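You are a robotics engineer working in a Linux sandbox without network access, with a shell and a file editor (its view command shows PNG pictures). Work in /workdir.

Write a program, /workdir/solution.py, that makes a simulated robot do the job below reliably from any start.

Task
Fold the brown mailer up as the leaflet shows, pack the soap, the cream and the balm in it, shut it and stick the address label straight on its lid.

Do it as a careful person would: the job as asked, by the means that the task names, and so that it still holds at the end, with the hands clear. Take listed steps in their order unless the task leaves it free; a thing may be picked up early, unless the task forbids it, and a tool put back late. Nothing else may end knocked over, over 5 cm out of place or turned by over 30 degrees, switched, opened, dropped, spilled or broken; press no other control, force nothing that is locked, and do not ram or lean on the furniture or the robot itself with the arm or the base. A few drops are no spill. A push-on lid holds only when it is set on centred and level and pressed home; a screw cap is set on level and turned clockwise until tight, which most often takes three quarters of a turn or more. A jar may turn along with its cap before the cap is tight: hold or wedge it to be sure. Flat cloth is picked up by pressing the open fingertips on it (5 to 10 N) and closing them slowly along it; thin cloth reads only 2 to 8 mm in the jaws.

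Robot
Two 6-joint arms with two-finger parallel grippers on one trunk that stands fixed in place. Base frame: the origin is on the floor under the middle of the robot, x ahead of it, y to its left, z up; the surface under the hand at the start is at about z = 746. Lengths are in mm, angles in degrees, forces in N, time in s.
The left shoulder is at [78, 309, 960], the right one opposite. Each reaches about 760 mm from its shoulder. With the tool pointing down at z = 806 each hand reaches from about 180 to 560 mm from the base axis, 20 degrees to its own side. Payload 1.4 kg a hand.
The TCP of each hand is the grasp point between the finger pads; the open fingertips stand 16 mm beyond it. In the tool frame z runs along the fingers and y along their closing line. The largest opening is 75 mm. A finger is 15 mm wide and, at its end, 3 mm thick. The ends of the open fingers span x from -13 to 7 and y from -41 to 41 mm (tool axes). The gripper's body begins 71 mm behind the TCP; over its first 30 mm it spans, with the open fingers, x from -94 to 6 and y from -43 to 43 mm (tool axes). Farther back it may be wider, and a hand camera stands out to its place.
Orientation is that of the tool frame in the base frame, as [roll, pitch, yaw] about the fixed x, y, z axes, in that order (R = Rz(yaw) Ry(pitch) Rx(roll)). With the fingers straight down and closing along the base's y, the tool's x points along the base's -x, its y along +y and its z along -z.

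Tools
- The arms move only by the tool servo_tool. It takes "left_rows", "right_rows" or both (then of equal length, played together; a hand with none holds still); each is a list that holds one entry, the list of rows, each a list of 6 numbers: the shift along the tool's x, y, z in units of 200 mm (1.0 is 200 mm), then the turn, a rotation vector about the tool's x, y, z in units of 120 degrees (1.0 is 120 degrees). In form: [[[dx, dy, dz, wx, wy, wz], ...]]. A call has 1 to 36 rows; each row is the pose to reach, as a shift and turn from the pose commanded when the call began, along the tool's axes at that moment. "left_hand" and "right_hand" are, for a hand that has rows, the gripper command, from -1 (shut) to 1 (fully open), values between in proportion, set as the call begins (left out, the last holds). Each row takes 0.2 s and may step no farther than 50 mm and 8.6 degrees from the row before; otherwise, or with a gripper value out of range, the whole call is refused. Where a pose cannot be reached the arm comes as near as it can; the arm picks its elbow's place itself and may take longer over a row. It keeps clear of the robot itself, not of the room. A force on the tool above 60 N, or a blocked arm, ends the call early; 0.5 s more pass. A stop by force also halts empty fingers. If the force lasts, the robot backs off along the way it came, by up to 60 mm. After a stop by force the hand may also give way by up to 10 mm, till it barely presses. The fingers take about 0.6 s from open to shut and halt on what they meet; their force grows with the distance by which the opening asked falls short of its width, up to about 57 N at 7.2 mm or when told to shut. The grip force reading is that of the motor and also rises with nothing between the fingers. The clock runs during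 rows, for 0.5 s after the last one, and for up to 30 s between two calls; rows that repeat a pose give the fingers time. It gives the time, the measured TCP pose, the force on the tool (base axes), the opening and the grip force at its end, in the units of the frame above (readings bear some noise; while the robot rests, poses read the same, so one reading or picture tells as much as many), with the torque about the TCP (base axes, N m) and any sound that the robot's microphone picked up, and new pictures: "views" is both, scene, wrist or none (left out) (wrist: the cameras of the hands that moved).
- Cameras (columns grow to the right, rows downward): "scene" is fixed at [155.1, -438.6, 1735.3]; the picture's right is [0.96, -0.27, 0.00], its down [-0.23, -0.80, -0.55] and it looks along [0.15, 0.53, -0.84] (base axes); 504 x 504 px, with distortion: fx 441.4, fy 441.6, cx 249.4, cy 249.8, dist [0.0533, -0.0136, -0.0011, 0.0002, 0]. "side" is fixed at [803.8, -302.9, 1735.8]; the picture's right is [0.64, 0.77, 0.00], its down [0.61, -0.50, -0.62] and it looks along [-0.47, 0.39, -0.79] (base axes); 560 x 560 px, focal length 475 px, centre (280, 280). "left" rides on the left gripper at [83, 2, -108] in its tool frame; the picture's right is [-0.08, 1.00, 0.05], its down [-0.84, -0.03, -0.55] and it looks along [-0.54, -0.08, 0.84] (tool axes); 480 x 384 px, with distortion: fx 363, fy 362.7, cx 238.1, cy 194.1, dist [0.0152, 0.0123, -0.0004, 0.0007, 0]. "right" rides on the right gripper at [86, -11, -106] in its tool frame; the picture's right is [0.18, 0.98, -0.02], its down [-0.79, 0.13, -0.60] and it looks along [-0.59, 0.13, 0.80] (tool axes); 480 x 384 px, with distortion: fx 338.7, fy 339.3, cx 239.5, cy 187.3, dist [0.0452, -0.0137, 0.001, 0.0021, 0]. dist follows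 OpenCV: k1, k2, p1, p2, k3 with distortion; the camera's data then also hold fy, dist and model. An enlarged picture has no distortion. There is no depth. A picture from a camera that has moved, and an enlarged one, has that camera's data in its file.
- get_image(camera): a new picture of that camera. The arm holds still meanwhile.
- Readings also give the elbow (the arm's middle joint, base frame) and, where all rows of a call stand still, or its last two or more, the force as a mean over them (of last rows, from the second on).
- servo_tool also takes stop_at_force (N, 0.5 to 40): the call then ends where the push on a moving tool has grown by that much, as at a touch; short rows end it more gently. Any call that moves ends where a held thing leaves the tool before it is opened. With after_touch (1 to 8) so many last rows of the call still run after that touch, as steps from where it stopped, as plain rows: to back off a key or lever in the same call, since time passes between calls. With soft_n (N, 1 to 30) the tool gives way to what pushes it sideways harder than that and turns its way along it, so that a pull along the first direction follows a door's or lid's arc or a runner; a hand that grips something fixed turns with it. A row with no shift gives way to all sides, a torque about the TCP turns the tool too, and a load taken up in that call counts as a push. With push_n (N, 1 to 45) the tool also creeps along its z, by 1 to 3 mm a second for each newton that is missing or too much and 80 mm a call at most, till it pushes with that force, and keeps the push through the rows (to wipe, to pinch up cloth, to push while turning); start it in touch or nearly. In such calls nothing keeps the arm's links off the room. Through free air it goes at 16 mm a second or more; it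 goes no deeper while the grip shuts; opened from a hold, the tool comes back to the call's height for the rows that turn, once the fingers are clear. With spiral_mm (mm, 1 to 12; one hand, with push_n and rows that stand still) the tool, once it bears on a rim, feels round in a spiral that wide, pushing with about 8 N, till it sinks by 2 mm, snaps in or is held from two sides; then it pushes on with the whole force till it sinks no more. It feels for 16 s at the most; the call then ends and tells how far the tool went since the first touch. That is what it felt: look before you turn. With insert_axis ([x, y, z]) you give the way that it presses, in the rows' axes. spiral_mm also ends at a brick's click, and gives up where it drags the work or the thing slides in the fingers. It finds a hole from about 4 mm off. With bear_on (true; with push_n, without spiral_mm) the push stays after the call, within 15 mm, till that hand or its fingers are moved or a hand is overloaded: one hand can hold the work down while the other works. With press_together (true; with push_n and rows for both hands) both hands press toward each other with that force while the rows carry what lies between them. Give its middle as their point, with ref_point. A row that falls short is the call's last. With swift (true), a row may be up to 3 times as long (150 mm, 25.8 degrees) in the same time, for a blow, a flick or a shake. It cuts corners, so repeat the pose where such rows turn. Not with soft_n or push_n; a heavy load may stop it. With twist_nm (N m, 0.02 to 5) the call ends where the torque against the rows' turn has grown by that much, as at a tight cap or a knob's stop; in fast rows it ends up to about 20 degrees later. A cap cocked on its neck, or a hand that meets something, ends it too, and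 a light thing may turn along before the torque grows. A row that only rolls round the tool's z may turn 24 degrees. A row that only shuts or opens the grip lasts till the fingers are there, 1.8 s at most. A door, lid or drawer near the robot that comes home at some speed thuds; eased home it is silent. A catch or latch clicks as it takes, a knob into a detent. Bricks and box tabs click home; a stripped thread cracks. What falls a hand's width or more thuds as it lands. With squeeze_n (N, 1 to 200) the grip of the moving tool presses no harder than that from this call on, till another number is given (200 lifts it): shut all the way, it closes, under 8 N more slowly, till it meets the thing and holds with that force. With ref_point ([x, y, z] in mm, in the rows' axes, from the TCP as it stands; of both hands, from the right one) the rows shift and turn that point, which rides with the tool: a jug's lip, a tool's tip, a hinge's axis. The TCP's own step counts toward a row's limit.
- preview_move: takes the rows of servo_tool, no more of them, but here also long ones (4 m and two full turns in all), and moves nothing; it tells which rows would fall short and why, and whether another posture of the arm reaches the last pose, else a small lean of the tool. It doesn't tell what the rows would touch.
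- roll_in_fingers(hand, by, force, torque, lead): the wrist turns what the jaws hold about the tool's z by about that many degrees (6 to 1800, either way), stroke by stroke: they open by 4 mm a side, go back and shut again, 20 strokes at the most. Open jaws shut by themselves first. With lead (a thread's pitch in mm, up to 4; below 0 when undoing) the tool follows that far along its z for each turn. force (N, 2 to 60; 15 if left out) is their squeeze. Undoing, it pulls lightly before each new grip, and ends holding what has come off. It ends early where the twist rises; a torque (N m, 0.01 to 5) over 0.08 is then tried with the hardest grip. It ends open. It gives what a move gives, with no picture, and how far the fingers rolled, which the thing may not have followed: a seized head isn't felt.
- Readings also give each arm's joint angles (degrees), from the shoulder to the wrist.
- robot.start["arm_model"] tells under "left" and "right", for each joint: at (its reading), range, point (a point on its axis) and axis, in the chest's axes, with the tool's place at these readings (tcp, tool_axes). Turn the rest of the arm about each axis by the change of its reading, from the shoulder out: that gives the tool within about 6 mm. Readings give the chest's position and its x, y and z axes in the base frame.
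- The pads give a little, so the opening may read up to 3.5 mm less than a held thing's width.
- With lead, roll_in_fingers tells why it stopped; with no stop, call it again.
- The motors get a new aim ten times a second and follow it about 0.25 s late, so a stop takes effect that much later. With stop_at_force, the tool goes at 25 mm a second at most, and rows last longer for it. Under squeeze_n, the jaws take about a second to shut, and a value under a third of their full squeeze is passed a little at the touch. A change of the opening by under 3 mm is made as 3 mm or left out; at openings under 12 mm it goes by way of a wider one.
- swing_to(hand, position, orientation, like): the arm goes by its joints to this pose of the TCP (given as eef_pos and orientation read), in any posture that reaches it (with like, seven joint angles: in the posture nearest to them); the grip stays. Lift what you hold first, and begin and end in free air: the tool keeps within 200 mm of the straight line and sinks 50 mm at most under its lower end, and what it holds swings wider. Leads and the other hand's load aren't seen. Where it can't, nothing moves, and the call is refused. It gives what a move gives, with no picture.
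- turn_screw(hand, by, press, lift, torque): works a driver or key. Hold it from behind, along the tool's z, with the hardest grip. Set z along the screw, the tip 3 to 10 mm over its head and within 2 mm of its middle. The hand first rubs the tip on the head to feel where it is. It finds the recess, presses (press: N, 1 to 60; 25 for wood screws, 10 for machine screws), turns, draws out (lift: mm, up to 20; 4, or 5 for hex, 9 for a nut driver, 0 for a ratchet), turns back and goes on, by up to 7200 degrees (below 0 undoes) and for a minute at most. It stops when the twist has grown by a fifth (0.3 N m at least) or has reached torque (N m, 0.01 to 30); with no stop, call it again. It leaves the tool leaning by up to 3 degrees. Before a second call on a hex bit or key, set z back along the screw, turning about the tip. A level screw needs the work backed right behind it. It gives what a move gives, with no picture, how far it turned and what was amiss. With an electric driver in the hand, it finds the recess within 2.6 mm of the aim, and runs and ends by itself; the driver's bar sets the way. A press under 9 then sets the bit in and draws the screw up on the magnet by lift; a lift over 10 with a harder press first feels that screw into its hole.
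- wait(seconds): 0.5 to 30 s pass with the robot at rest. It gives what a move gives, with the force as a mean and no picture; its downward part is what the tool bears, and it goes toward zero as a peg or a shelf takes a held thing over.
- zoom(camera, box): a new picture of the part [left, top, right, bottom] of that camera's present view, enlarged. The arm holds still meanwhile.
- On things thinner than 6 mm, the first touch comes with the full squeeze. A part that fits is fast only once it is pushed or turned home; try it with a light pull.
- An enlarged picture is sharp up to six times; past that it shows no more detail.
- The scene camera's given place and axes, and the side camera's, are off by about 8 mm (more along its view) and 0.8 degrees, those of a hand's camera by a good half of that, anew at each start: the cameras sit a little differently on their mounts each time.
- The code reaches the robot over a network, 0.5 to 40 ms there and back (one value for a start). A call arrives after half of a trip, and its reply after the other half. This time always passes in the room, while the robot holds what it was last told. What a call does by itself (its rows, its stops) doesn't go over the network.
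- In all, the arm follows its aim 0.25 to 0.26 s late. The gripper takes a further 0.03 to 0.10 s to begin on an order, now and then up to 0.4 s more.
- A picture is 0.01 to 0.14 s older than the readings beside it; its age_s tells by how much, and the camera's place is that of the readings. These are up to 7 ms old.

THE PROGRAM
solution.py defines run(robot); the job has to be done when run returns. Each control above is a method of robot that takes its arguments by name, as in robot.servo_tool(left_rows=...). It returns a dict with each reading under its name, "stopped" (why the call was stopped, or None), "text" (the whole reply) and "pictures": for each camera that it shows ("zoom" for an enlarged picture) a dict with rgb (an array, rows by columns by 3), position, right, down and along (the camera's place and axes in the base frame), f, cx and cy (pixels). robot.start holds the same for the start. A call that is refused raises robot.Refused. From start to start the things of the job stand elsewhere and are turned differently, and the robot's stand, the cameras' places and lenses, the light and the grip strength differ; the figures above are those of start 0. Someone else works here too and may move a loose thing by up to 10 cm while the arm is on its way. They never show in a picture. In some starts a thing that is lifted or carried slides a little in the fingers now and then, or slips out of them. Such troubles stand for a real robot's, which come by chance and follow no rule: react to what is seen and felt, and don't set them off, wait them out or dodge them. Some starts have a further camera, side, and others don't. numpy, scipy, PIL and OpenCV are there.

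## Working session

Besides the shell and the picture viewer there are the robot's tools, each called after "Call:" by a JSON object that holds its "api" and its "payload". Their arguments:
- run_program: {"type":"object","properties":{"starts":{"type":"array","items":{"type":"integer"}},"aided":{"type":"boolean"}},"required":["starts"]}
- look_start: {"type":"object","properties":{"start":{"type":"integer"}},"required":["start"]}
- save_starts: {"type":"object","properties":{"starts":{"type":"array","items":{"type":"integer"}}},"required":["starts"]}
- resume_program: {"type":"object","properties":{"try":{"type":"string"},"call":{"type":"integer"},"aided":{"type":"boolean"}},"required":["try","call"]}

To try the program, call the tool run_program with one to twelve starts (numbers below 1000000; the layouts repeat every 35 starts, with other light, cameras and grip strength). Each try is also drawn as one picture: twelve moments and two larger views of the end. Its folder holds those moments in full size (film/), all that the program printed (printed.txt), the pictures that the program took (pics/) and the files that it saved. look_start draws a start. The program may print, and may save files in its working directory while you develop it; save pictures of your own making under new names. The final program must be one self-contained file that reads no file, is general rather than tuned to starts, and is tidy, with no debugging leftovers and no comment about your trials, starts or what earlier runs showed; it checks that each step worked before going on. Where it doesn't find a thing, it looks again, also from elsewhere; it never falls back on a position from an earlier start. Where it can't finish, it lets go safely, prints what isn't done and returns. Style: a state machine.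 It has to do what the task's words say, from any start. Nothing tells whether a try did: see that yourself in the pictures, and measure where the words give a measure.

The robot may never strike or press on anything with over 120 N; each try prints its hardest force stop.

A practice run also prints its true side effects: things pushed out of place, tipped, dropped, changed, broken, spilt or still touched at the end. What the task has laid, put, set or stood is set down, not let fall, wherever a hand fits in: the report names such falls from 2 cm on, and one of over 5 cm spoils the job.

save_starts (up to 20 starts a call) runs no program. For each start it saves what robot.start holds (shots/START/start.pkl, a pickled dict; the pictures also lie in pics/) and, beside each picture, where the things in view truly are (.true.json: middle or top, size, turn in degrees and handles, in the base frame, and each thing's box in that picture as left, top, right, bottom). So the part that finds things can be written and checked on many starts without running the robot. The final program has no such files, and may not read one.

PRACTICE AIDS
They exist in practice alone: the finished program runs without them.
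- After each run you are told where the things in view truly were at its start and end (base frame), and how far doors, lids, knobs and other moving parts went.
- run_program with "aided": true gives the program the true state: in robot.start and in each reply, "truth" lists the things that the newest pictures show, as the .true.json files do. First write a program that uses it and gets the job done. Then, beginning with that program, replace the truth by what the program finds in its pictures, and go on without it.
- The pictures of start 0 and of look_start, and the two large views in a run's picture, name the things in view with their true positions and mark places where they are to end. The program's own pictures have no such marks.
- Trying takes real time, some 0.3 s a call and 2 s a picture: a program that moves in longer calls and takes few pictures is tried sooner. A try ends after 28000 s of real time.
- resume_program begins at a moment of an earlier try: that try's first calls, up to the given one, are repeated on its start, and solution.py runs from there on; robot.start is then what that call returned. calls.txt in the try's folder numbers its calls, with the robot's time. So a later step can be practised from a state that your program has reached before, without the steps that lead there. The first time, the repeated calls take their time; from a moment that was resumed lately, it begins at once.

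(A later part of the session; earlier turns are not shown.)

```bash
cd /workdir && python3 - <<'EOF'
s=open('src/c_rig.py').read()
s=s.replace('''        aims = []
        for pose, push in zip''','''        aims = [self.aim]
        for pose, push in zip''')
s=s.replace('''            aims.append(self.chain.links(np.clip(q + lead, self.chain.low + 1, self.chain.high - 1))[0])
        back, self.aim = inv(self.aim), aims[-1]
''','''            aim = self.chain.links(np.clip(q + lead, self.chain.low + 1, self.chain.high - 1))[0]
            step = gap(aims[-1], aim)
            excess = max(np.linalg.norm(step[:3]) / 49.5, np.linalg.norm(step[3:]) / 8.5)
            aims.append(aim if excess <= 1 else blend(aims[-1], aim, 1 / excess))
        back, self.aim = inv(aims.pop(0)), aims[-1]
''')
open('src/c_rig.py','w').write(s)
EOF
python3 tools/build.py exp/e5.py runs/020_start31/ck_83.pkl; python3 tools/mock.py 31 | tail -22 | cut -c1-200
```

```text
[87 9s] 92 is [ -0.5  94.  116.6] F [-0.1  0.6  0.1] [None, None, None] 0.00 TRUE 
[88 11s] released is [  1.3 188.1 132.7] F [-0.1  0.6  0.1] [None, None, None] 30.00 TRUE 
[90 15s] at70 is [ -1.1 118.4  44.4] F [-0.1  0.6  0.1] [None, None, None] 0.00 TRUE 
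[92 17s] 90 is [ 1.4 99.7 54.1] F [-0.1  0.6  0.1] [None, None, None] 0.00 TRUE 
[93 19s] released is [  0.4 142.1  25.6] F [-0.1  0.6  0.1] [None, None, None] 0.00 TRUE 
[95 22s] 90 is [ 1.4 99.7 54.1] F [-0.1  0.6  0.1] [None, None, None] 0.00 TRUE 
[96 24s] released is [  0.4 142.1  25.6] F [-0.1  0.6  0.1] [None, None, None] 0.00 TRUE 
[98 27s] 120 is [-0.8 75.2 43.7] F [-0.1  0.6  0.1] [None, None, None] 0.00 TRUE 
[99 29s] released is [ -1.6 131.9  37.2] F [-0.1  0.6  0.1] [None, None, None] 0.00 TRUE 
[101 32s] 150 is [-0.9 56.1 26.3] F [-0.1  0.6  0.1] [None, None, None] 0.00 TRUE 
[102 34s] released is [ -1.5 118.2  45.4] F [-0.1  0.6  0.1] [None, None, None] 0.00 TRUE 
[104 36s] 150 is [-0.9 56.1 26.3] F [-0.1  0.6  0.1] [None, None, None] 0.00 TRUE 
[105 38s] released is [ -1.5 118.2  45.4] F [-0.1  0.6  0.1] [None, None, None] 0.00 TRUE 
[107 40s] 168 is [ 0.  49.3 12. ] F [-0.1  0.6  0.1] [None, None, None] 0.00 TRUE 
[108 42s] released is [ -1.4 109.   48.1] F [-0.1  0.6  0.1] [None, None, None] 0.00 TRUE 
[109 42s] wait is [ -1.4 109.   48.1] F [-0.1  0.6  0.1] [None, None, None] 0.00 TRUE 
[109 42s] == CHECKPOINT flip1 TRUE 
[109 42s] wall 0 cpu 1
```

```bash
cd /workdir && sed -i 's/((90,.5),(90,8),(120,.5),/((120,.5),(120,8),/; s/at=0.62\*(top-20)-10/at=0.62*(top-20)-6/; s/(30,70,150),(75,50,25)/(50,70,150),(66,50,25)/; s/G(A(55,0,0),-25)/G(A(50,0,0),-20)/' exp/e5.py; python3 tools/build.py exp/e5.py runs/020_start31/ck_83.pkl; python3 tools/mock.py 31 | tail -3 | cut -c1-200
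```

```text
[106 37s] == CHECKPOINT flip1 TRUE 
[106 37s] wall 0 cpu 1
```

Call:
{"api": "resume_program", "payload": {"try": "020_start31", "call": 83, "aided": true}}

```text
start 31: the program ran to its end; ended at 183 s after 23 calls; force stops 0; side effects: order is still touched; order left side is still touched; picture: runs/022_start31/film.png
truly, at the start (base frame, mm): brown mailer middle [376.0, -38.0, 746.0], turned -91.0 degrees; soap middle [579.0, 367.0, 759.0], turned -118.0 degrees; brown mailer inside top [380.0, -38.0, 747.0], turned -91.0 degrees; cream middle [484.0, 358.0, 760.0], turned 49.0 degrees; balm middle [420.0, 368.0, 759.0], turned -140.0 degrees; address label middle [374.0, -398.0, 819.0], turned -81.0 degrees; label feeder middle [399.0, -394.0, 782.0], turned -81.0 degrees; teal t-shirt middle [297.0, -599.0, 781.0], its own corners (two of the hem, then the upper outer ends) [[291.0, -678.0, 746.0], [285.0, -605.0, 746.0], [393.0, -556.0, 745.0], [210.0, -647.0, 745.0]], the middle of its top edge [315.0, -516.0, 749.0], 19% lying open; brown mailer right inner wall middle [374.0, -237.0, 746.0], turned to 0.0 degrees (shut 90.0, open 0.0); brown mailer right wall top middle [374.0, -203.0, 746.0], turned to 0.0 degrees (shut 90.0, open 0.0); washcloth middle [508.0, -575.0, 766.0], its own corners [[493.0, -622.0, 747.0], [571.0, -539.0, 747.0], [474.0, -552.0, 784.0], [410.0, -638.0, 747.0]], 28% lying open; brown mailer right front ear middle [288.0, -157.0, 746.0], turned to -0.0 degrees (shut 90.0, open 0.0); brown mailer right outer wall middle [375.0, -168.0, 746.0], turned to -0.0 degrees (shut 90.0, open 0.0); order board middle [484.0, 379.0, 747.0], turned -88.0 degrees; brown mailer right back ear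 middle [462.0, -159.0, 746.0], turned to 0.0 degrees (shut 90.0, open 0.0); left drawer of the table middle [431.0, 290.0, 649.0], slid to 0.0 (shut 0.0, open 310.0)
truly, at the end (base frame, mm): brown mailer middle [377.0, -42.0, 746.0], turned -91.0 degrees; soap middle [579.0, 367.0, 759.0], turned -118.0 degrees; brown mailer inside top [381.0, -42.0, 747.0], turned -91.0 degrees; cream middle [484.0, 358.0, 760.0], turned 49.0 degrees; balm middle [420.0, 368.0, 759.0], turned -140.0 degrees; address label middle [374.0, -398.0, 819.0], turned -81.0 degrees; brown mailer left wall top middle [379.0, 63.0, 812.0], turned to 0.2 degrees (shut 90.0, open 0.0); brown mailer left outer wall middle [379.0, 60.0, 777.0], turned to 84.3 degrees (shut 90.0, open 0.0); brown mailer left inner wall middle [379.0, 66.0, 846.0], turned to 1.1 degrees (shut 90.0, open 0.0); brown mailer right outer wall middle [374.0, -172.0, 746.0], turned to 0.6 degrees (shut 90.0, open 0.0); brown mailer right wall top middle [374.0, -207.0, 747.0], turned to 0.0 degrees (shut 90.0, open 0.0); brown mailer right back ear middle [461.0, -163.0, 746.0], turned to 1.0 degrees (shut 90.0, open 0.0); brown mailer right front ear middle [288.0, -160.0, 746.0], turned to 1.0 degrees (shut 90.0, open 0.0); brown mailer left front ear middle [293.0, 80.0, 746.0], turned to 0.0 degrees (shut 90.0, open 0.0); brown mailer left back ear middle [466.0, 76.0, 746.0], turned to 0.0 degrees (shut 90.0, open 0.0); brown mailer right inner wall middle [373.0, -241.0, 747.0], turned to 0.0 degrees (shut 90.0, open 0.0)
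truly, parts that move: brown mailer right inner wall turns from 90 (shut) to 0 (open) degrees: 0 at the start, 0 to 0 on the way, 0 at the end; brown mailer right wall top turns from 90 (shut) to 0 (open) degrees: 0 at the start, 0 to 0 on the way, 0 at the end; brown mailer right front ear turns from 90 (shut) to 0 (open) degrees: -0 at the start, -0 to 1 on the way, 1 at the end; brown mailer right outer wall turns from 90 (shut) to 0 (open) degrees: -0 at the start, -0 to 0.8 on the way, 0.6 at the end; brown mailer right back ear turns from 90 (shut) to 0 (open) degrees: 0 at the start, 0 to 1.1 on the way, 1 at the end; left drawer of the table slides from 0 (shut) to 310 (open) mm: 0 at the start, 0 to 0 on the way, 0 at the end; brown mailer left inner wall turns from 90 (shut) to 0 (open) degrees: 3.2 at the start, 1.1 to 8.1 on the way, 1.1 at the end; brown mailer left wall top turns from 90 (shut) to 0 (open) degrees: 3.6 at the start, 0.2 to 8.1 on the way, 0.2 at the end
```

```bash
cd /workdir && cat $(tools/last)/notes.txt
```

```text
[87 114s] 92 is [  0.1  99.6 117.4] F [-4.7  3.8 -1.7] [84.9, 4.8, 3.8] 2.00 TRUE box[377, -41, 746] yaw-1 tilt0 Linn
[88 116s] released is [ -0.7 195.9 116.9] F [-0.6  0.   0.8] [38.4, 1.2, 1.3] 30.00 TRUE box[377, -41, 746] yaw-1 tilt0 Linn
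[90 120s] at70 is [  1.4 118.8  58.3] F [0.6 3.4 4.4] [71.8, 0.2, 1.2] 0.00 TRUE box[377, -41, 746] yaw-1 tilt0 Linn
[92 123s] 120 is [ 0.8 79.1 44.2] F [-0.8  2.   0.3] [115.6, 0.2, 1.2] 0.00 TRUE box[377, -41, 746] yaw-1 tilt0 Lout
[93 125s] released is [ -0.8 129.   40.5] F [0.6 0.  0.3] [58.9, 0.2, 1.2] 0.00 TRUE box[377, -41, 746] yaw-1 tilt0 Lout
[95 136s] 120 is [ 0.6 79.3 45. ] F [-0.9  1.6  0.7] [115.2, 0.2, 1.2] 0.00 TRUE box[377, -41, 746] yaw-1 tilt0 Lout
[96 138s] released is [ -0.4 128.6  41.5] F [-2.8 -1.8  2.4] [65.9, 0.2, 1.2] 0.00 TRUE box[377, -41, 746] yaw-1 tilt0 Lout
[98 142s] 150 is [ 2.6 61.8 33. ] F [-1.6  3.3  3.6] [139.8, 0.2, 1.2] 0.00 TRUE box[377, -41, 746] yaw-1 tilt0 Lout
[99 144s] released is [ -0.5 113.7  49.3] F [-1.2  0.7  1.2] [75.2, 0.2, 1.2] 0.00 TRUE box[377, -41, 746] yaw-1 tilt0 Lout
[101 155s] 150 is [ 1.3 60.9 33.8] F [-1.1  3.3  3.3] [139.7, 0.2, 1.2] 0.00 TRUE box[377, -41, 746] yaw-1 tilt0 Lout
[102 157s] released is [  0.8 114.   50.2] F [ 0.  -1.3  0.2] [82.3, 0.2, 1.2] 0.00 TRUE box[377, -41, 746] yaw-1 tilt0 Lout
[104 160s] 168 is [ 0.4 58.8 32. ] F [-3.   8.1 11.3] [141.6, 0.2, 1.2] 0.00 TRUE box[377, -42, 746] yaw-1 tilt0 Lout
[105 162s] released is [ -0.3 104.4  49.3] F [ 2.1 -0.9  0. ] [84.3, 0.2, 1.2] 0.00 TRUE box[377, -42, 746] yaw-1 tilt0 Lout
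[106 183s] wait is [ -0.3 104.6  49.2] F [ 0.4 -0.2  0.5] [84.3, 0.2, 1.1] 0.00 TRUE box[377, -42, 746] yaw-1 tilt0 Lout
[106 183s] == CHECKPOINT flip1 TRUE box[377, -42, 746] yaw-1 tilt0 Louter=84 Linner=1
[106 183s] wall 114 cpu 1
```

```bash
cd /workdir
python3 - <<'EOF'
s=open('/workdir/exp/e5.py').read()
i=s.index("    rig.grip(h,0,4")
s=s[:i]+'''    at=80
    for top,hold in ((152,10),(152,20),(152,30),(152,.5),(152,.5)):
        rig.line(h,[O(o,np.interp(o,(70,150),(50,25))) for o in np.linspace(at,top,8)],80); 
        rig.call('wait',seconds=hold); st(top,h)
        at=70
        rig.line(h,[O(o,np.interp(o,(50,70,150),(66,50,25))) for o in np.linspace(top,at,8)],80); st('released',h)
    checkpoint(job,'flip1')
'''
open('/workdir/exp/e5b.py','w').write(s)
EOF
python3 tools/build.py exp/e5b.py runs/022_start31/ck_106.pkl; python3 tools/mock.py 31 | tail -3 | cut -c1-200
```

```text
[121 22s] == CHECKPOINT flip1 TRUE 
[121 22s] wall 0 cpu 1
```

Call:
{"api": "resume_program", "payload": {"try": "022_start31", "call": 106, "aided": true}}

```text
start 31: the program ran to its end; ended at 268 s after 15 calls; force stops 0; side effects: order is still touched; picture: runs/023_start31/film.png
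truly, at the start (base frame, mm): brown mailer middle [376.0, -38.0, 746.0], turned -91.0 degrees; soap middle [579.0, 367.0, 759.0], turned -118.0 degrees; brown mailer inside top [380.0, -38.0, 747.0], turned -91.0 degrees; cream middle [484.0, 358.0, 760.0], turned 49.0 degrees; balm middle [420.0, 368.0, 759.0], turned -140.0 degrees; address label middle [374.0, -398.0, 819.0], turned -81.0 degrees; label feeder middle [399.0, -394.0, 782.0], turned -81.0 degrees; teal t-shirt middle [297.0, -599.0, 781.0], its own corners (two of the hem, then the upper outer ends) [[291.0, -678.0, 746.0], [285.0, -605.0, 746.0], [393.0, -556.0, 745.0], [210.0, -647.0, 745.0]], the middle of its top edge [315.0, -516.0, 749.0], 19% lying open; brown mailer right inner wall middle [374.0, -237.0, 746.0], turned to 0.0 degrees (shut 90.0, open 0.0); brown mailer right wall top middle [374.0, -203.0, 746.0], turned to 0.0 degrees (shut 90.0, open 0.0); washcloth middle [508.0, -575.0, 766.0], its own corners [[493.0, -622.0, 747.0], [571.0, -539.0, 747.0], [474.0, -552.0, 784.0], [410.0, -638.0, 747.0]], 28% lying open; brown mailer right front ear middle [288.0, -157.0, 746.0], turned to -0.0 degrees (shut 90.0, open 0.0); brown mailer right outer wall middle [375.0, -168.0, 746.0], turned to -0.0 degrees (shut 90.0, open 0.0); order board middle [484.0, 379.0, 747.0], turned -88.0 degrees; brown mailer right back ear middle [462.0, -159.0, 746.0], turned to 0.0 degrees (shut 90.0, open 0.0); left drawer of the table middle [431.0, 290.0, 649.0], slid to 0.0 (shut 0.0, open 310.0)
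truly, at the end (base frame, mm): brown mailer middle [377.0, -42.0, 746.0], turned -91.0 degrees; soap middle [579.0, 367.0, 759.0], turned -118.0 degrees; brown mailer inside top [381.0, -42.0, 747.0], turned -91.0 degrees; cream middle [484.0, 358.0, 760.0], turned 49.0 degrees; balm middle [420.0, 368.0, 759.0], turned -140.0 degrees; address label middle [374.0, -398.0, 819.0], turned -81.0 degrees; brown mailer left wall top middle [379.0, 64.0, 812.0], turned to 0.2 degrees (shut 90.0, open 0.0); brown mailer left outer wall middle [379.0, 60.0, 777.0], turned to 83.2 degrees (shut 90.0, open 0.0); brown mailer right outer wall middle [374.0, -172.0, 746.0], turned to 0.6 degrees (shut 90.0, open 0.0); brown mailer left inner wall middle [379.0, 68.0, 846.0], turned to 1.1 degrees (shut 90.0, open 0.0); brown mailer right wall top middle [374.0, -207.0, 747.0], turned to 0.0 degrees (shut 90.0, open 0.0); brown mailer right back ear middle [461.0, -164.0, 746.0], turned to 1.0 degrees (shut 90.0, open 0.0); brown mailer right front ear middle [288.0, -160.0, 746.0], turned to 1.0 degrees (shut 90.0, open 0.0); brown mailer left front ear middle [293.0, 80.0, 746.0], turned to 0.0 degrees (shut 90.0, open 0.0); brown mailer left back ear middle [466.0, 76.0, 746.0], turned to 0.0 degrees (shut 90.0, open 0.0); brown mailer right inner wall middle [373.0, -241.0, 747.0], turned to -0.0 degrees (shut 90.0, open 0.0)
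truly, parts that move: brown mailer right inner wall turns from 90 (shut) to 0 (open) degrees: 0 at the start, 0 to 0 on the way, -0 at the end; brown mailer right wall top turns from 90 (shut) to 0 (open) degrees: 0 at the start, 0 to 0 on the way, 0 at the end; brown mailer right front ear turns from 90 (shut) to 0 (open) degrees: -0 at the start, -0 to 1 on the way, 1 at the end; brown mailer right outer wall turns from 90 (shut) to 0 (open) degrees: -0 at the start, -0 to 0.8 on the way, 0.6 at the end; brown mailer right back ear turns from 90 (shut) to 0 (open) degrees: 0 at the start, 0 to 1.1 on the way, 1 at the end; left drawer of the table slides from 0 (shut) to 310 (open) mm: 0 at the start, 0 to 0 on the way, 0 at the end; brown mailer left inner wall turns from 90 (shut) to 0 (open) degrees: 3.2 at the start, 1.1 to 8.1 on the way, 1.1 at the end; brown mailer left wall top turns from 90 (shut) to 0 (open) degrees: 3.6 at the start, 0.2 to 8.1 on the way, 0.2 at the end
```

```bash
cd /workdir && cat $(tools/last)/notes.txt
```

```text
[108 195s] 152 is [-0.1 60.  33.7] F [-1.6  3.3  3.8] [139.8, 0.2, 1.1] 0.00 TRUE box[377, -42, 746] yaw-1 tilt0 Lout
[109 198s] released is [  0.3 118.5  46.7] F [-1.6 -0.4  1.2] [83.2, 0.2, 1.1] 0.00 TRUE box[377, -42, 746] yaw-1 tilt0 Lout
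[111 220s] 152 is [ 1.1 60.2 33.5] F [-1.3  3.6  4. ] [140.1, 0.2, 1.1] 0.00 TRUE box[377, -42, 746] yaw-1 tilt0 Lout
[112 222s] released is [ -0.3 118.8  48.1] F [-1.  -0.9  1.5] [83.2, 0.2, 1.1] 0.00 TRUE box[377, -42, 746] yaw-1 tilt0 Lout
[114 255s] 152 is [ 0.9 60.4 33.1] F [-0.9  3.4  4.4] [140.2, 0.2, 1.1] 0.00 TRUE box[377, -42, 746] yaw-1 tilt0 Lout
[115 257s] released is [  0.3 118.4  47.2] F [0.6 0.  0.5] [83.2, 0.2, 1.1] 0.00 TRUE box[377, -42, 746] yaw-1 tilt0 Lout
[117 260s] 152 is [ 0.5 61.1 32. ] F [-1.3  4.3  4.8] [140.5, 0.2, 1.1] 0.00 TRUE box[377, -42, 746] yaw-1 tilt0 Lout
[118 262s] released is [ -0.  119.2  47. ] F [-2.1 -0.9  0.7] [83.2, 0.2, 1.1] 0.00 TRUE box[377, -42, 746] yaw-1 tilt0 Lout
[120 266s] 152 is [ 0.3 60.7 33.6] F [-1.5  3.7  3.1] [139.7, 0.2, 1.1] 0.00 TRUE box[377, -42, 746] yaw-1 tilt0 Lout
[121 268s] released is [ -0.1 119.   48.1] F [-1.5 -0.4  1.2] [83.2, 0.2, 1.1] 0.00 TRUE box[377, -42, 746] yaw-1 tilt0 Lout
[121 268s] == CHECKPOINT flip1 TRUE box[377, -42, 746] yaw-1 tilt0 Louter=83 Linner=1
[121 268s] wall 137 cpu 1
```

```bash
cd /workdir && cat > tools/layouts.py <<'EOF'
from dev import *
def things(n):
    T={}
    for f in glob.glob(f'/workdir/shots/{n}/pics/*.true.json'):
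        for t in json.load(open(f))['things']: T[t['name']]=t
    return T
if __name__=='__main__':
  ims=[]
  for n in range(35):
    T=things(n); k=.2
    im=np.full((int(720*k),int(1400*k),3),255,np.uint8)
    def px(p): p=np.array(p); return np.round(np.c_[(700-p[:,1])*k,(820-p[:,0])*k]*16).astype(np.int32)
    m=T['brown mailer']; M=placed(*m['centre'][:2],m['yaw']+90)
    for nme,p in PANELS.items(): cv2.fillPoly(im,[px(apply(M,np.c_[p.outline,0*p.outline[:,0]]))],(200,150,90) if nme!='bottom' else (150,100,50),cv2.LINE_AA,4)
    for nme,c in (('order board',(180,180,120)),('soap',(0,160,0)),('cream',(0,0,255)),('balm',(255,120,0)),('label feeder',(60,60,60)),('address label',(200,200,255))):
        if nme in T:
            t=T[nme]; P=placed(*t['centre'][:2],t['yaw']); a,b=np.array(t['size'][:2])/2
            cv2.fillPoly(im,[px(apply(P,[(a,b,0),(-a,b,0),(-a,-b,0),(a,-b,0)]))],c,cv2.LINE_AA,4)
    for nme,t in T.items():
        if 'drawer' in nme:
            h=np.array(t['handles'][0])-np.array(t['axis'])*t['now']; d=np.cross(t['axis'],EZ)
            cv2.polylines(im,[px([h-900*d,h+900*d])],False,(255,0,0),1,cv2.LINE_AA,4)
        if 'corners' in t: cv2.polylines(im,[px(t['corners'])],True,(200,0,200),1,cv2.LINE_AA,4)
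    cv2.polylines(im,[px([(172,422),(172,-422)])],False,(0,0,0),1,cv2.LINE_AA,4)
    cv2.drawMarker(im,tuple(int(v) for v in px([(350,0)])[0]//16),(0,0,0),cv2.MARKER_CROSS,6)
    cv2.putText(im,'%d: %d %d %d'%(n,*m['centre'][:2],m['yaw']+90),(3,12),0,.4,(0,0,0),1); im[-1]=0; im[:,-1]=0
    ims.append(im)
  sheet(ims,5,'/workdir/view/a.png')
EOF
cd tools && python3 layouts.py
```

```text
(no output)
```

View /workdir/view/a.png

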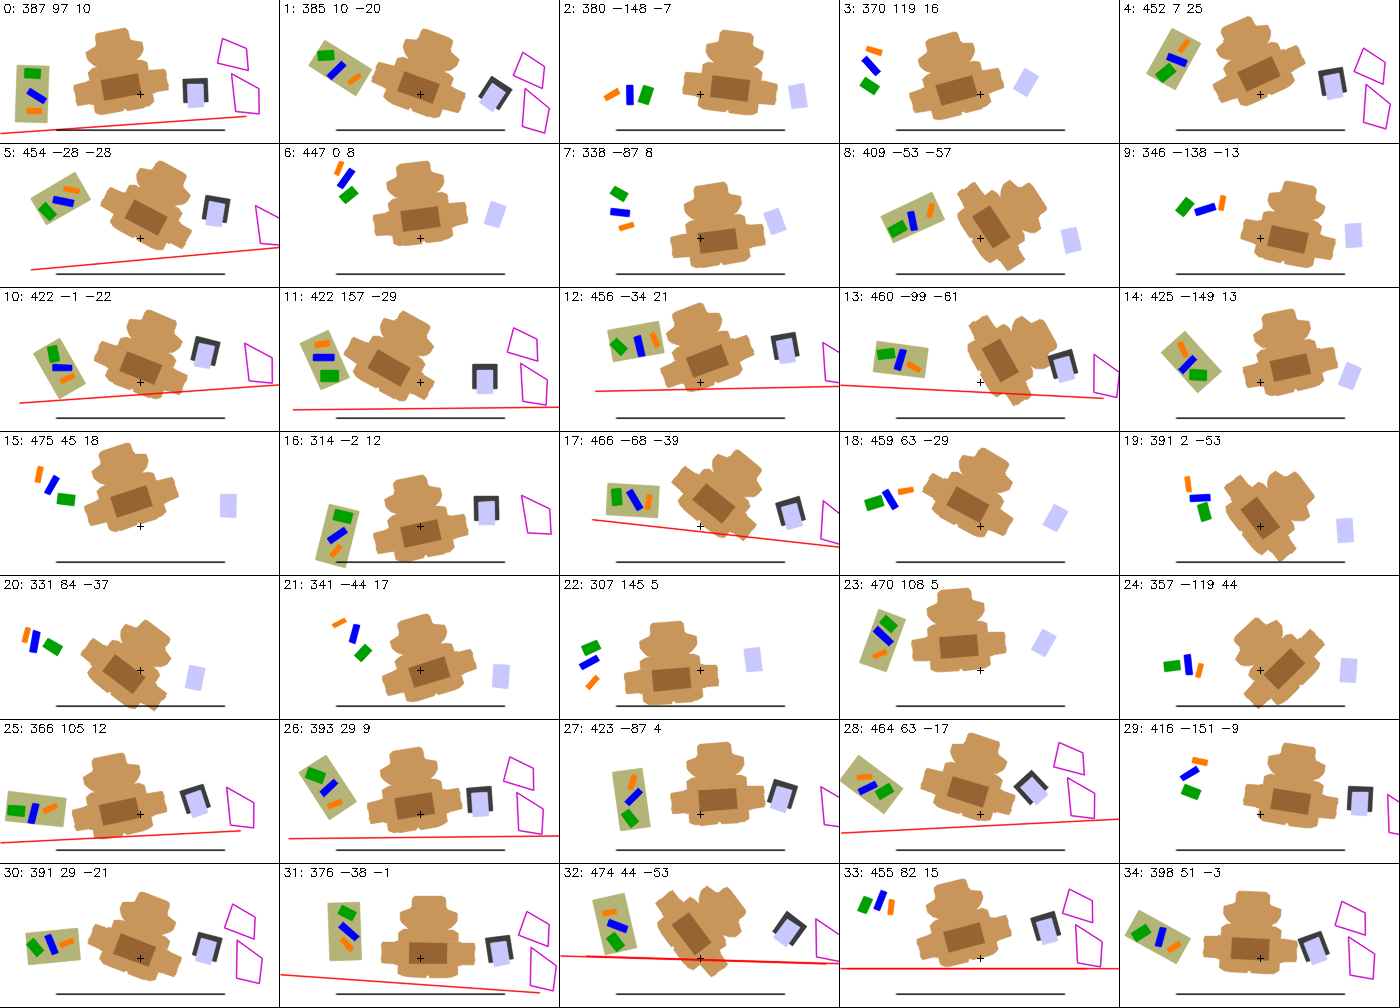

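```bash
cd /workdir && cat >> src/d_plan.py <<'EOF'


def all_leanings():
    turns = []
    for tilt in range(0, 101, 11):
        count = max(1, round(32 * math.sin(math.radians(tilt))))
        turns += [leaning(360 * i / count, tilt, spin) for i in range(count) for spin in range(0, 360, 18)]
    return np.array(turns)


LEANINGS = all_leanings()


def poses_at(points, turns, spot=TIP):
    """Tool poses with these axes that bring the tool's spot to the points."""
    poses = np.tile(np.eye(4), (len(turns), 1, 1))
    poses[:, :3, :3], poses[:, :3, 3] = turns, points - turns @ spot
    return poses


def turn_between(a, b):
    """Angles (degrees) between each of the axes a and each of the axes b."""
    return np.degrees(np.arccos(np.clip((a.reshape(-1, 9) @ b.reshape(-1, 9).T - 1) / 2, -1, 1)))
EOF
cat > src/f_moves.py <<'EOF'
from e_survey import *  # DEV


# ---------------------------------------------------------------- planned moves

class Stop:
    """A place for the fingertips, on a face with this normal, while the mailer has these angles."""

    def __init__(self, point, normal, angles, skip=()):
        self.point, self.normal, self.angles, self.skip = point, normal, angles, skip

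    def poses(self, turns, spot=TIP):
        reach = np.abs(self.normal @ turns) @ vec(6.1, 1.9, 0)
        return poses_at(self.point + reach[:, None] * self.normal, turns, spot)


class Mover(Bench):
    """Moves whose hand orientation is chosen by the room there is."""

    def strain(self, hand, poses, angles, opening=0.0, skip=(), mate=True):
        """Per pose: 0 with ample room, 1 where the arm just touches something or a joint is at its end."""
        arm, poses = self.arms[hand], np.asarray(poses)
        q = arm.posture(poses)[0]
        cost = np.maximum((18 - arm.chain.margin(q)) / 14, (34 - q[:, 2]) / 22)
        near = np.flatnonzero(cost < 1)
        if not len(near):
            return cost
        centres, radii, _ = body_spheres(arm, poses[near], opening)
        want = np.full(len(radii), 20.0)
        spheres = hand_spheres(opening)
        want[:len(spheres)] = np.clip(0.2 * np.hypot(spheres[:, 0], spheres[:, 2] - TIP[2]), 0, 20)
        free = centres[..., 2]
        low = free - radii < 250
        lying = [n for n, t in folded(angles).items() if t[2, 2] > 0.999 and t[2, 3] < 1]
        free[low] = np.minimum(free[low], card_distance(centres[low], self.place, angles, lying + list(skip)))
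        centres = body_spheres(arm, poses[near], opening)[0]
        for place, half in self.obstacles.values():
            free = np.minimum(free, box_distance(centres, place, half) - 4)
        lack = ((want - free + radii) / (want + 2.5)).max(-1)
        if mate:
            theirs = self.arms[other(hand)]
            there, their_radii, _ = body_spheres(theirs, theirs.goal, theirs.opening)
            big, bigger = radii > 3, their_radii > 3
            apart = sphere_gap(centres[:, big], radii[big], there[bigger], their_radii[bigger])
            lack = np.maximum(lack, (40 - apart) / 26)
        cost[near] = np.maximum(cost[near], lack)
        return np.maximum(cost, 0)

    def plan(self, hand, stops, liking=None, opening=0.0, spot=TIP, turns=None, mate=True):
        """One tool pose per stop, with much room and little turning from one to the next."""
        turns = self.place[:3, :3] @ (LEANINGS if turns is None else turns)
        extra = np.zeros(len(turns)) if liking is None else liking(turns)
        trail, total = [], None
        for stop in stops:
            poses = stop.poses(turns, spot)
            strain = self.strain(hand, poses, stop.angles, opening, stop.skip, mate)
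            good = np.flatnonzero(strain < 1)
            if not len(good):
                raise Failure(f"the {hand} hand has no room for its move")
            q = self.arms[hand].posture(poses[good])[0]
            cost, before = strain[good] ** 2 / (1.1 - strain[good]) + extra[good], None
            if trail:
                turn = turn_between(turns[good], trail[-1][0][:, :3, :3])
                step = turn / 150 + (turn / 50) ** 2 + 1e3 * (turn > 36)
                step += total + 1e3 * (np.abs(q[:, None, 5] - trail[-1][1][:, 5]) > 70)
                before = step.argmin(1)
                cost = cost + step.min(1)
            total = cost
            trail.append((poses[good], q, before, strain[good]))
        if total.min() > 1e3:
            raise Failure(f"the {hand} hand has no room for its move")
        i, path, worst = total.argmin(), [], []
        for poses, _, before, strain in trail[::-1]:
            path.append(poses[i])
            worst.append(strain[i])  # TRACE
            i = None if before is None else before[i]
        note("plan", hand, [lean_of(inv(self.place) @ p) for p in path[::-1]], np.array(worst[::-1]))  # TRACE
        return path[::-1]

    def face(self, panel, point, angles=None):
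        """Where a point of a panel lies, and the normal of the panel's inner face."""
        t = self.place @ folded(self.angles if angles is None else angles)[panel]
        return apply(t, point), t[:3, 2]

    def hold(self, hand, u, v, force, shapes=()):
        """Press the mailer on the table with shut fingers, clear of the shapes that it is to take."""
        stop = Stop(*self.face("bottom", (u, v, THICK)), self.angles)
        turns = self.place[:3, :3] @ LEANINGS[LEANINGS[:, 2, 2] < -0.7]
        poses = stop.poses(turns)
        strain = np.max([self.strain(hand, poses, a, mate=False) for a in [self.angles, *shapes]], 0)
        centres, radii, _ = body_spheres(self.arms[hand], poses)
        across = (radii - SIGN[hand] * (apply(inv(self.place), centres)[..., 1] - v)).max(1)
        cost = 3 * strain ** 2 + across / 60 + 2 * (1 + turns[:, 2, 2])
        pose = poses[cost.argmin()]
        note("hold", hand, lean_of(inv(self.place) @ pose), strain[cost.argmin()])  # TRACE
        if strain[cost.argmin()] >= 1:
            raise Failure(f"the {hand} hand has no room to hold the mailer")
        self.go(hand, shifted(pose, 20 * EZ), 0, [pose], 40)
        self.rig.press(hand, -force * EZ)

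    def lift_off(self, hand, height=25):
        self.rig.press(hand, np.zeros(3), 2)
        self.rig.line(hand, [shifted(self.arms[hand].goal, height * EZ)], 60)
EOF
python3 - <<'EOF'
s=open('/workdir/src/f_moves.py').read()
s=s.replace("        free = centres[..., 2]\n","        free = centres[..., 2].copy()\n").replace("        centres = body_spheres(arm, poses[near], opening)[0]\n","")
open('/workdir/src/f_moves.py','w').write(s)
s=open('/workdir/src/z_dev.py').read()
s=s.replace("def _freeze(o):",'''def lean_of(p):
    z = -p[:3, 2]; heading = math.degrees(math.atan2(z[1], z[0])); tilt = math.degrees(math.acos(np.clip(z[2], -1, 1)))
    x = rot(rot(EZ, heading) @ EY, -tilt) @ p[:3, 0]
    return '%.0f/%.0f/%.0f' % (heading, tilt, math.degrees(math.atan2(x[1], x[0])))
def true_angles():
    return {t['name'][13:].replace(' wall', '').replace('lid wing', 'wing').replace('tuck flap', 'tuck').replace('lid tuck', 'tuck'): t['now'] for t in DEV['truth'] or [] if 'now' in t and 'mailer' in t['name']}
def true_place(job):
    for t in DEV['truth'] or []:
        if t['name'] == 'brown mailer': return placed(*t['centre'][:2], t['yaw'] + 90)
def st(job, tag, h, spot=TIP):
    a = job.arms[h]; m = inv(job.place)
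    note(tag, h[0], 'at', apply(m @ a.pose, spot), 'err', apply(m @ a.pose, spot) - apply(m @ a.goal, spot), 'F', a.force, 'w', a.opening, tr())
def _freeze(o):''')
open('/workdir/src/z_dev.py','w').write(s)
EOF
cat > exp/e6.py <<'EOF'
def pry_path(E, way, corner, w):
    # E: x along the edge, y outward, z up; origin at the edge's foot
    spot=vec(6.2*corner,way*w/2,16)
    def P(y,z,tilt,twist,yaw=6):
        R=rot(EY,-way*corner*twist)@rot(EZ,way*corner*yaw)@leaning(90,tilt,180 if way>0 else 0)
        return E@frame(R,vec(0,y,z)-R@spot)
    return P,spot
def main(robot):
    job=revive(Mover,robot); rig=job.rig
    M=job.place
    job.hold('right',20,-40,18); st(job,'hold','right')
    checkpoint(job,'hold')
    h='left'; w=56
    for name,E,lift in (('flap',placed(0,INNER_END,0),12),('wing',placed(180,WING_END,0),12),('front',placed(-119.1,45,90),9)):
        opts=[]
        for way in (1,-1):
            for corner in (1,-1):
                P,spot=pry_path(M@E,way,corner,w)
                s=job.strain(h,[P(4,1,8,0),P(0,lift,8,24),P(0,lift,35,24)],{},w); opts.append((s.max(),way,corner))
        note(name,opts)
        _,way,corner=min(opts); P,spot=pry_path(M@E,way,corner,w)
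        o=spot*vec(-1,1,1)
        note('other corner',[apply(inv(M@E)@p,o) for p in (P(0,0,8,0),P(0,lift,8,24),P(0,lift,35,24))])
        n=(M@E)[:3,1]
        job.go(h,P(4,22,8,0),grip=w,then=[P(4,-.3,8,0)],speed=40); st(job,'down',h,spot)
        rig.line(h,[P(0,0,8,0)]*2,push=-5*n-EZ); st(job,'in',h,spot)
        rig.line(h,[P(0,2,8,0),P(-.5,lift,8,0)],15,push=-5.5*n+.7*EZ); st(job,'up',h,spot)
        rig.line(h,[P(-.5,lift,8,t) for t in range(3,25,3)],15,push=-5.5*n+.7*EZ); st(job,'twist',h,spot)
        Q=P(-.5,lift,8,24); c=apply(Q,spot)
        rig.line(h,[hinge(c,(M@E)[:3,0],-t)@Q for t in range(3,31,3)],15,push=-5*n+.7*EZ); st(job,'tilt',h,spot)
        rig.picture(h)
        Q=job.arms[h].goal
        rig.line(h,[shifted(Q,-4*n+10*EZ)],15,push=-2*n); st(job,'on',h,spot)
        rig.line(h,[shifted(Q,20*n+10*EZ),shifted(Q,20*n+40*EZ)],50); st(job,'off',h,spot)
EOF
python3 tools/build.py exp/e6.py runs/006_start31/ck_59.pkl; time python3 tools/mock.py 31 | grep -v " at " | cut -c1-260
```

```text
and: path}, None if grip is None else {hand: grip}):
       ~~~~~~~~~~~~~^^^^^^^^^^^^^^^^^^^^^^^^^^^^^^^^^^^^^^^^^^^^^^^^^^^^^^
  File "solution.py", line 689, in play
    args = {h + "_rows": [self.arms[h].rows(p[part], pushes[h][part])] for h, p in paths.items()}
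                          ~~~~~~~~~~~~~~~~~^^^^^^^^^^^^^^^^^^^^^^^^^^
  File "solution.py", line 569, in rows
    raise Failure(f"the {self.hand} hand cannot reach its next pose")
sol.Failure: the left hand cannot reach its next pose

[59 0s] hold right -90/22/162 0.00
[61 5s] == CHECKPOINT hold TRUE 
[61 5s] flap [(np.float64(0.0354862242287136), 1, 1), (np.float64(0.33943908433293657), 1, -1), (np.float64(5.294381047036696), -1, 1), (np.float64(4.805670169586061), -1, -1)]
[61 5s] other corner [array([12.3,  1.3,  0. ]), array([11.3,  1.3, 17. ]), array([11.3,  1.3, 17. ])]
[69 18s] wing [(np.float64(7.875940756848286), 1, 1), (np.float64(7.875940756848286), 1, -1), (np.float64(7.875940756848286), -1, 1), (np.float64(4.224056190597082), -1, -1)]
[69 18s] other corner [array([12.3,  1.3,  0. ]), array([11.3,  1.3, 17. ]), array([11.3,  1.3, 17. ])]
[69 18s] Traceback (most recent call last):
  File "solution.py", line 1153, in run
    main(robot)
    ~~~~^^^^^^^
  File "solution.py", line 1185, in main
    job.go(h,P(4,22,8,0),grip=w,then=[P(4,-.3,8,0)],speed=40); st(job,'down',h,spot)
    ~~~~~~^^^^^^^^^^^^^^^^^^^^^^^^^^^^^^^^^^^^^^^^^^^^^^^^^^^
  File "solution.py", line 906, in go
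    if self.rig.play({hand: path}, None if grip is None else {hand: grip}):
       ~~~~~~~~~~~~~^^^^^^^^^^^^^^^^^^^^^^^^^^^^^^^^^^^^^^^^^^^^^^^^^^^^^^
  File "solution.py", line 689, in play
    args = {h + "_rows": [self.arms[h].rows(p[part], pushes[h][part])] for h, p in paths.items()}
                          ~~~~~~~~~~~~~~~~~^^^^^^^^^^^^^^^^^^^^^^^^^^
  File "solution.py", line 569, in rows
    raise Failure(f"the {self.hand} hand cannot reach its next pose")
sol.Failure: the left hand cannot reach its next pose

[69 18s] wall 0 cpu 1

real	0m1.212s
user	0m1.129s
sys	0m0.120s
```

```bash
cd /workdir; ls; ls src exp tools runs; wc -l src/*.py
```

```text
exp
pics
runs
shots
solution.py
src
start0
tools
view
exp:
calib.py
e1.py
e2.py
e3.py
e3b.py
e4.py
e5.py
e5b.py
e6.py

runs:
003_start0
004_start0
005_start0
005_start26
005_start6
006_start31
007_start31
008_start31
009_start31
010_start31
011_start31
012_start31
013_start31
014_start31
015_start31
016_start31
017_start31
018_start31
019_start31
020_start31
021_start31
022_start31
023_start31

src:
a_kin.py
b_card.py
c_rig.py
d_plan.py
e_survey.py
f_moves.py
z_dev.py

tools:
build.py
dev.py
last
layouts.py
mock.py
rect0.py
sheet.py
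show.py
t1.py
t2.py
t3.py
t4.py
t5.py
t6.py
t7.py
t8.py
t9.py
  150 src/a_kin.py
  306 src/b_card.py
  291 src/c_rig.py
   83 src/d_plan.py
  148 src/e_survey.py
  102 src/f_moves.py
   77 src/z_dev.py
 1157 total
```

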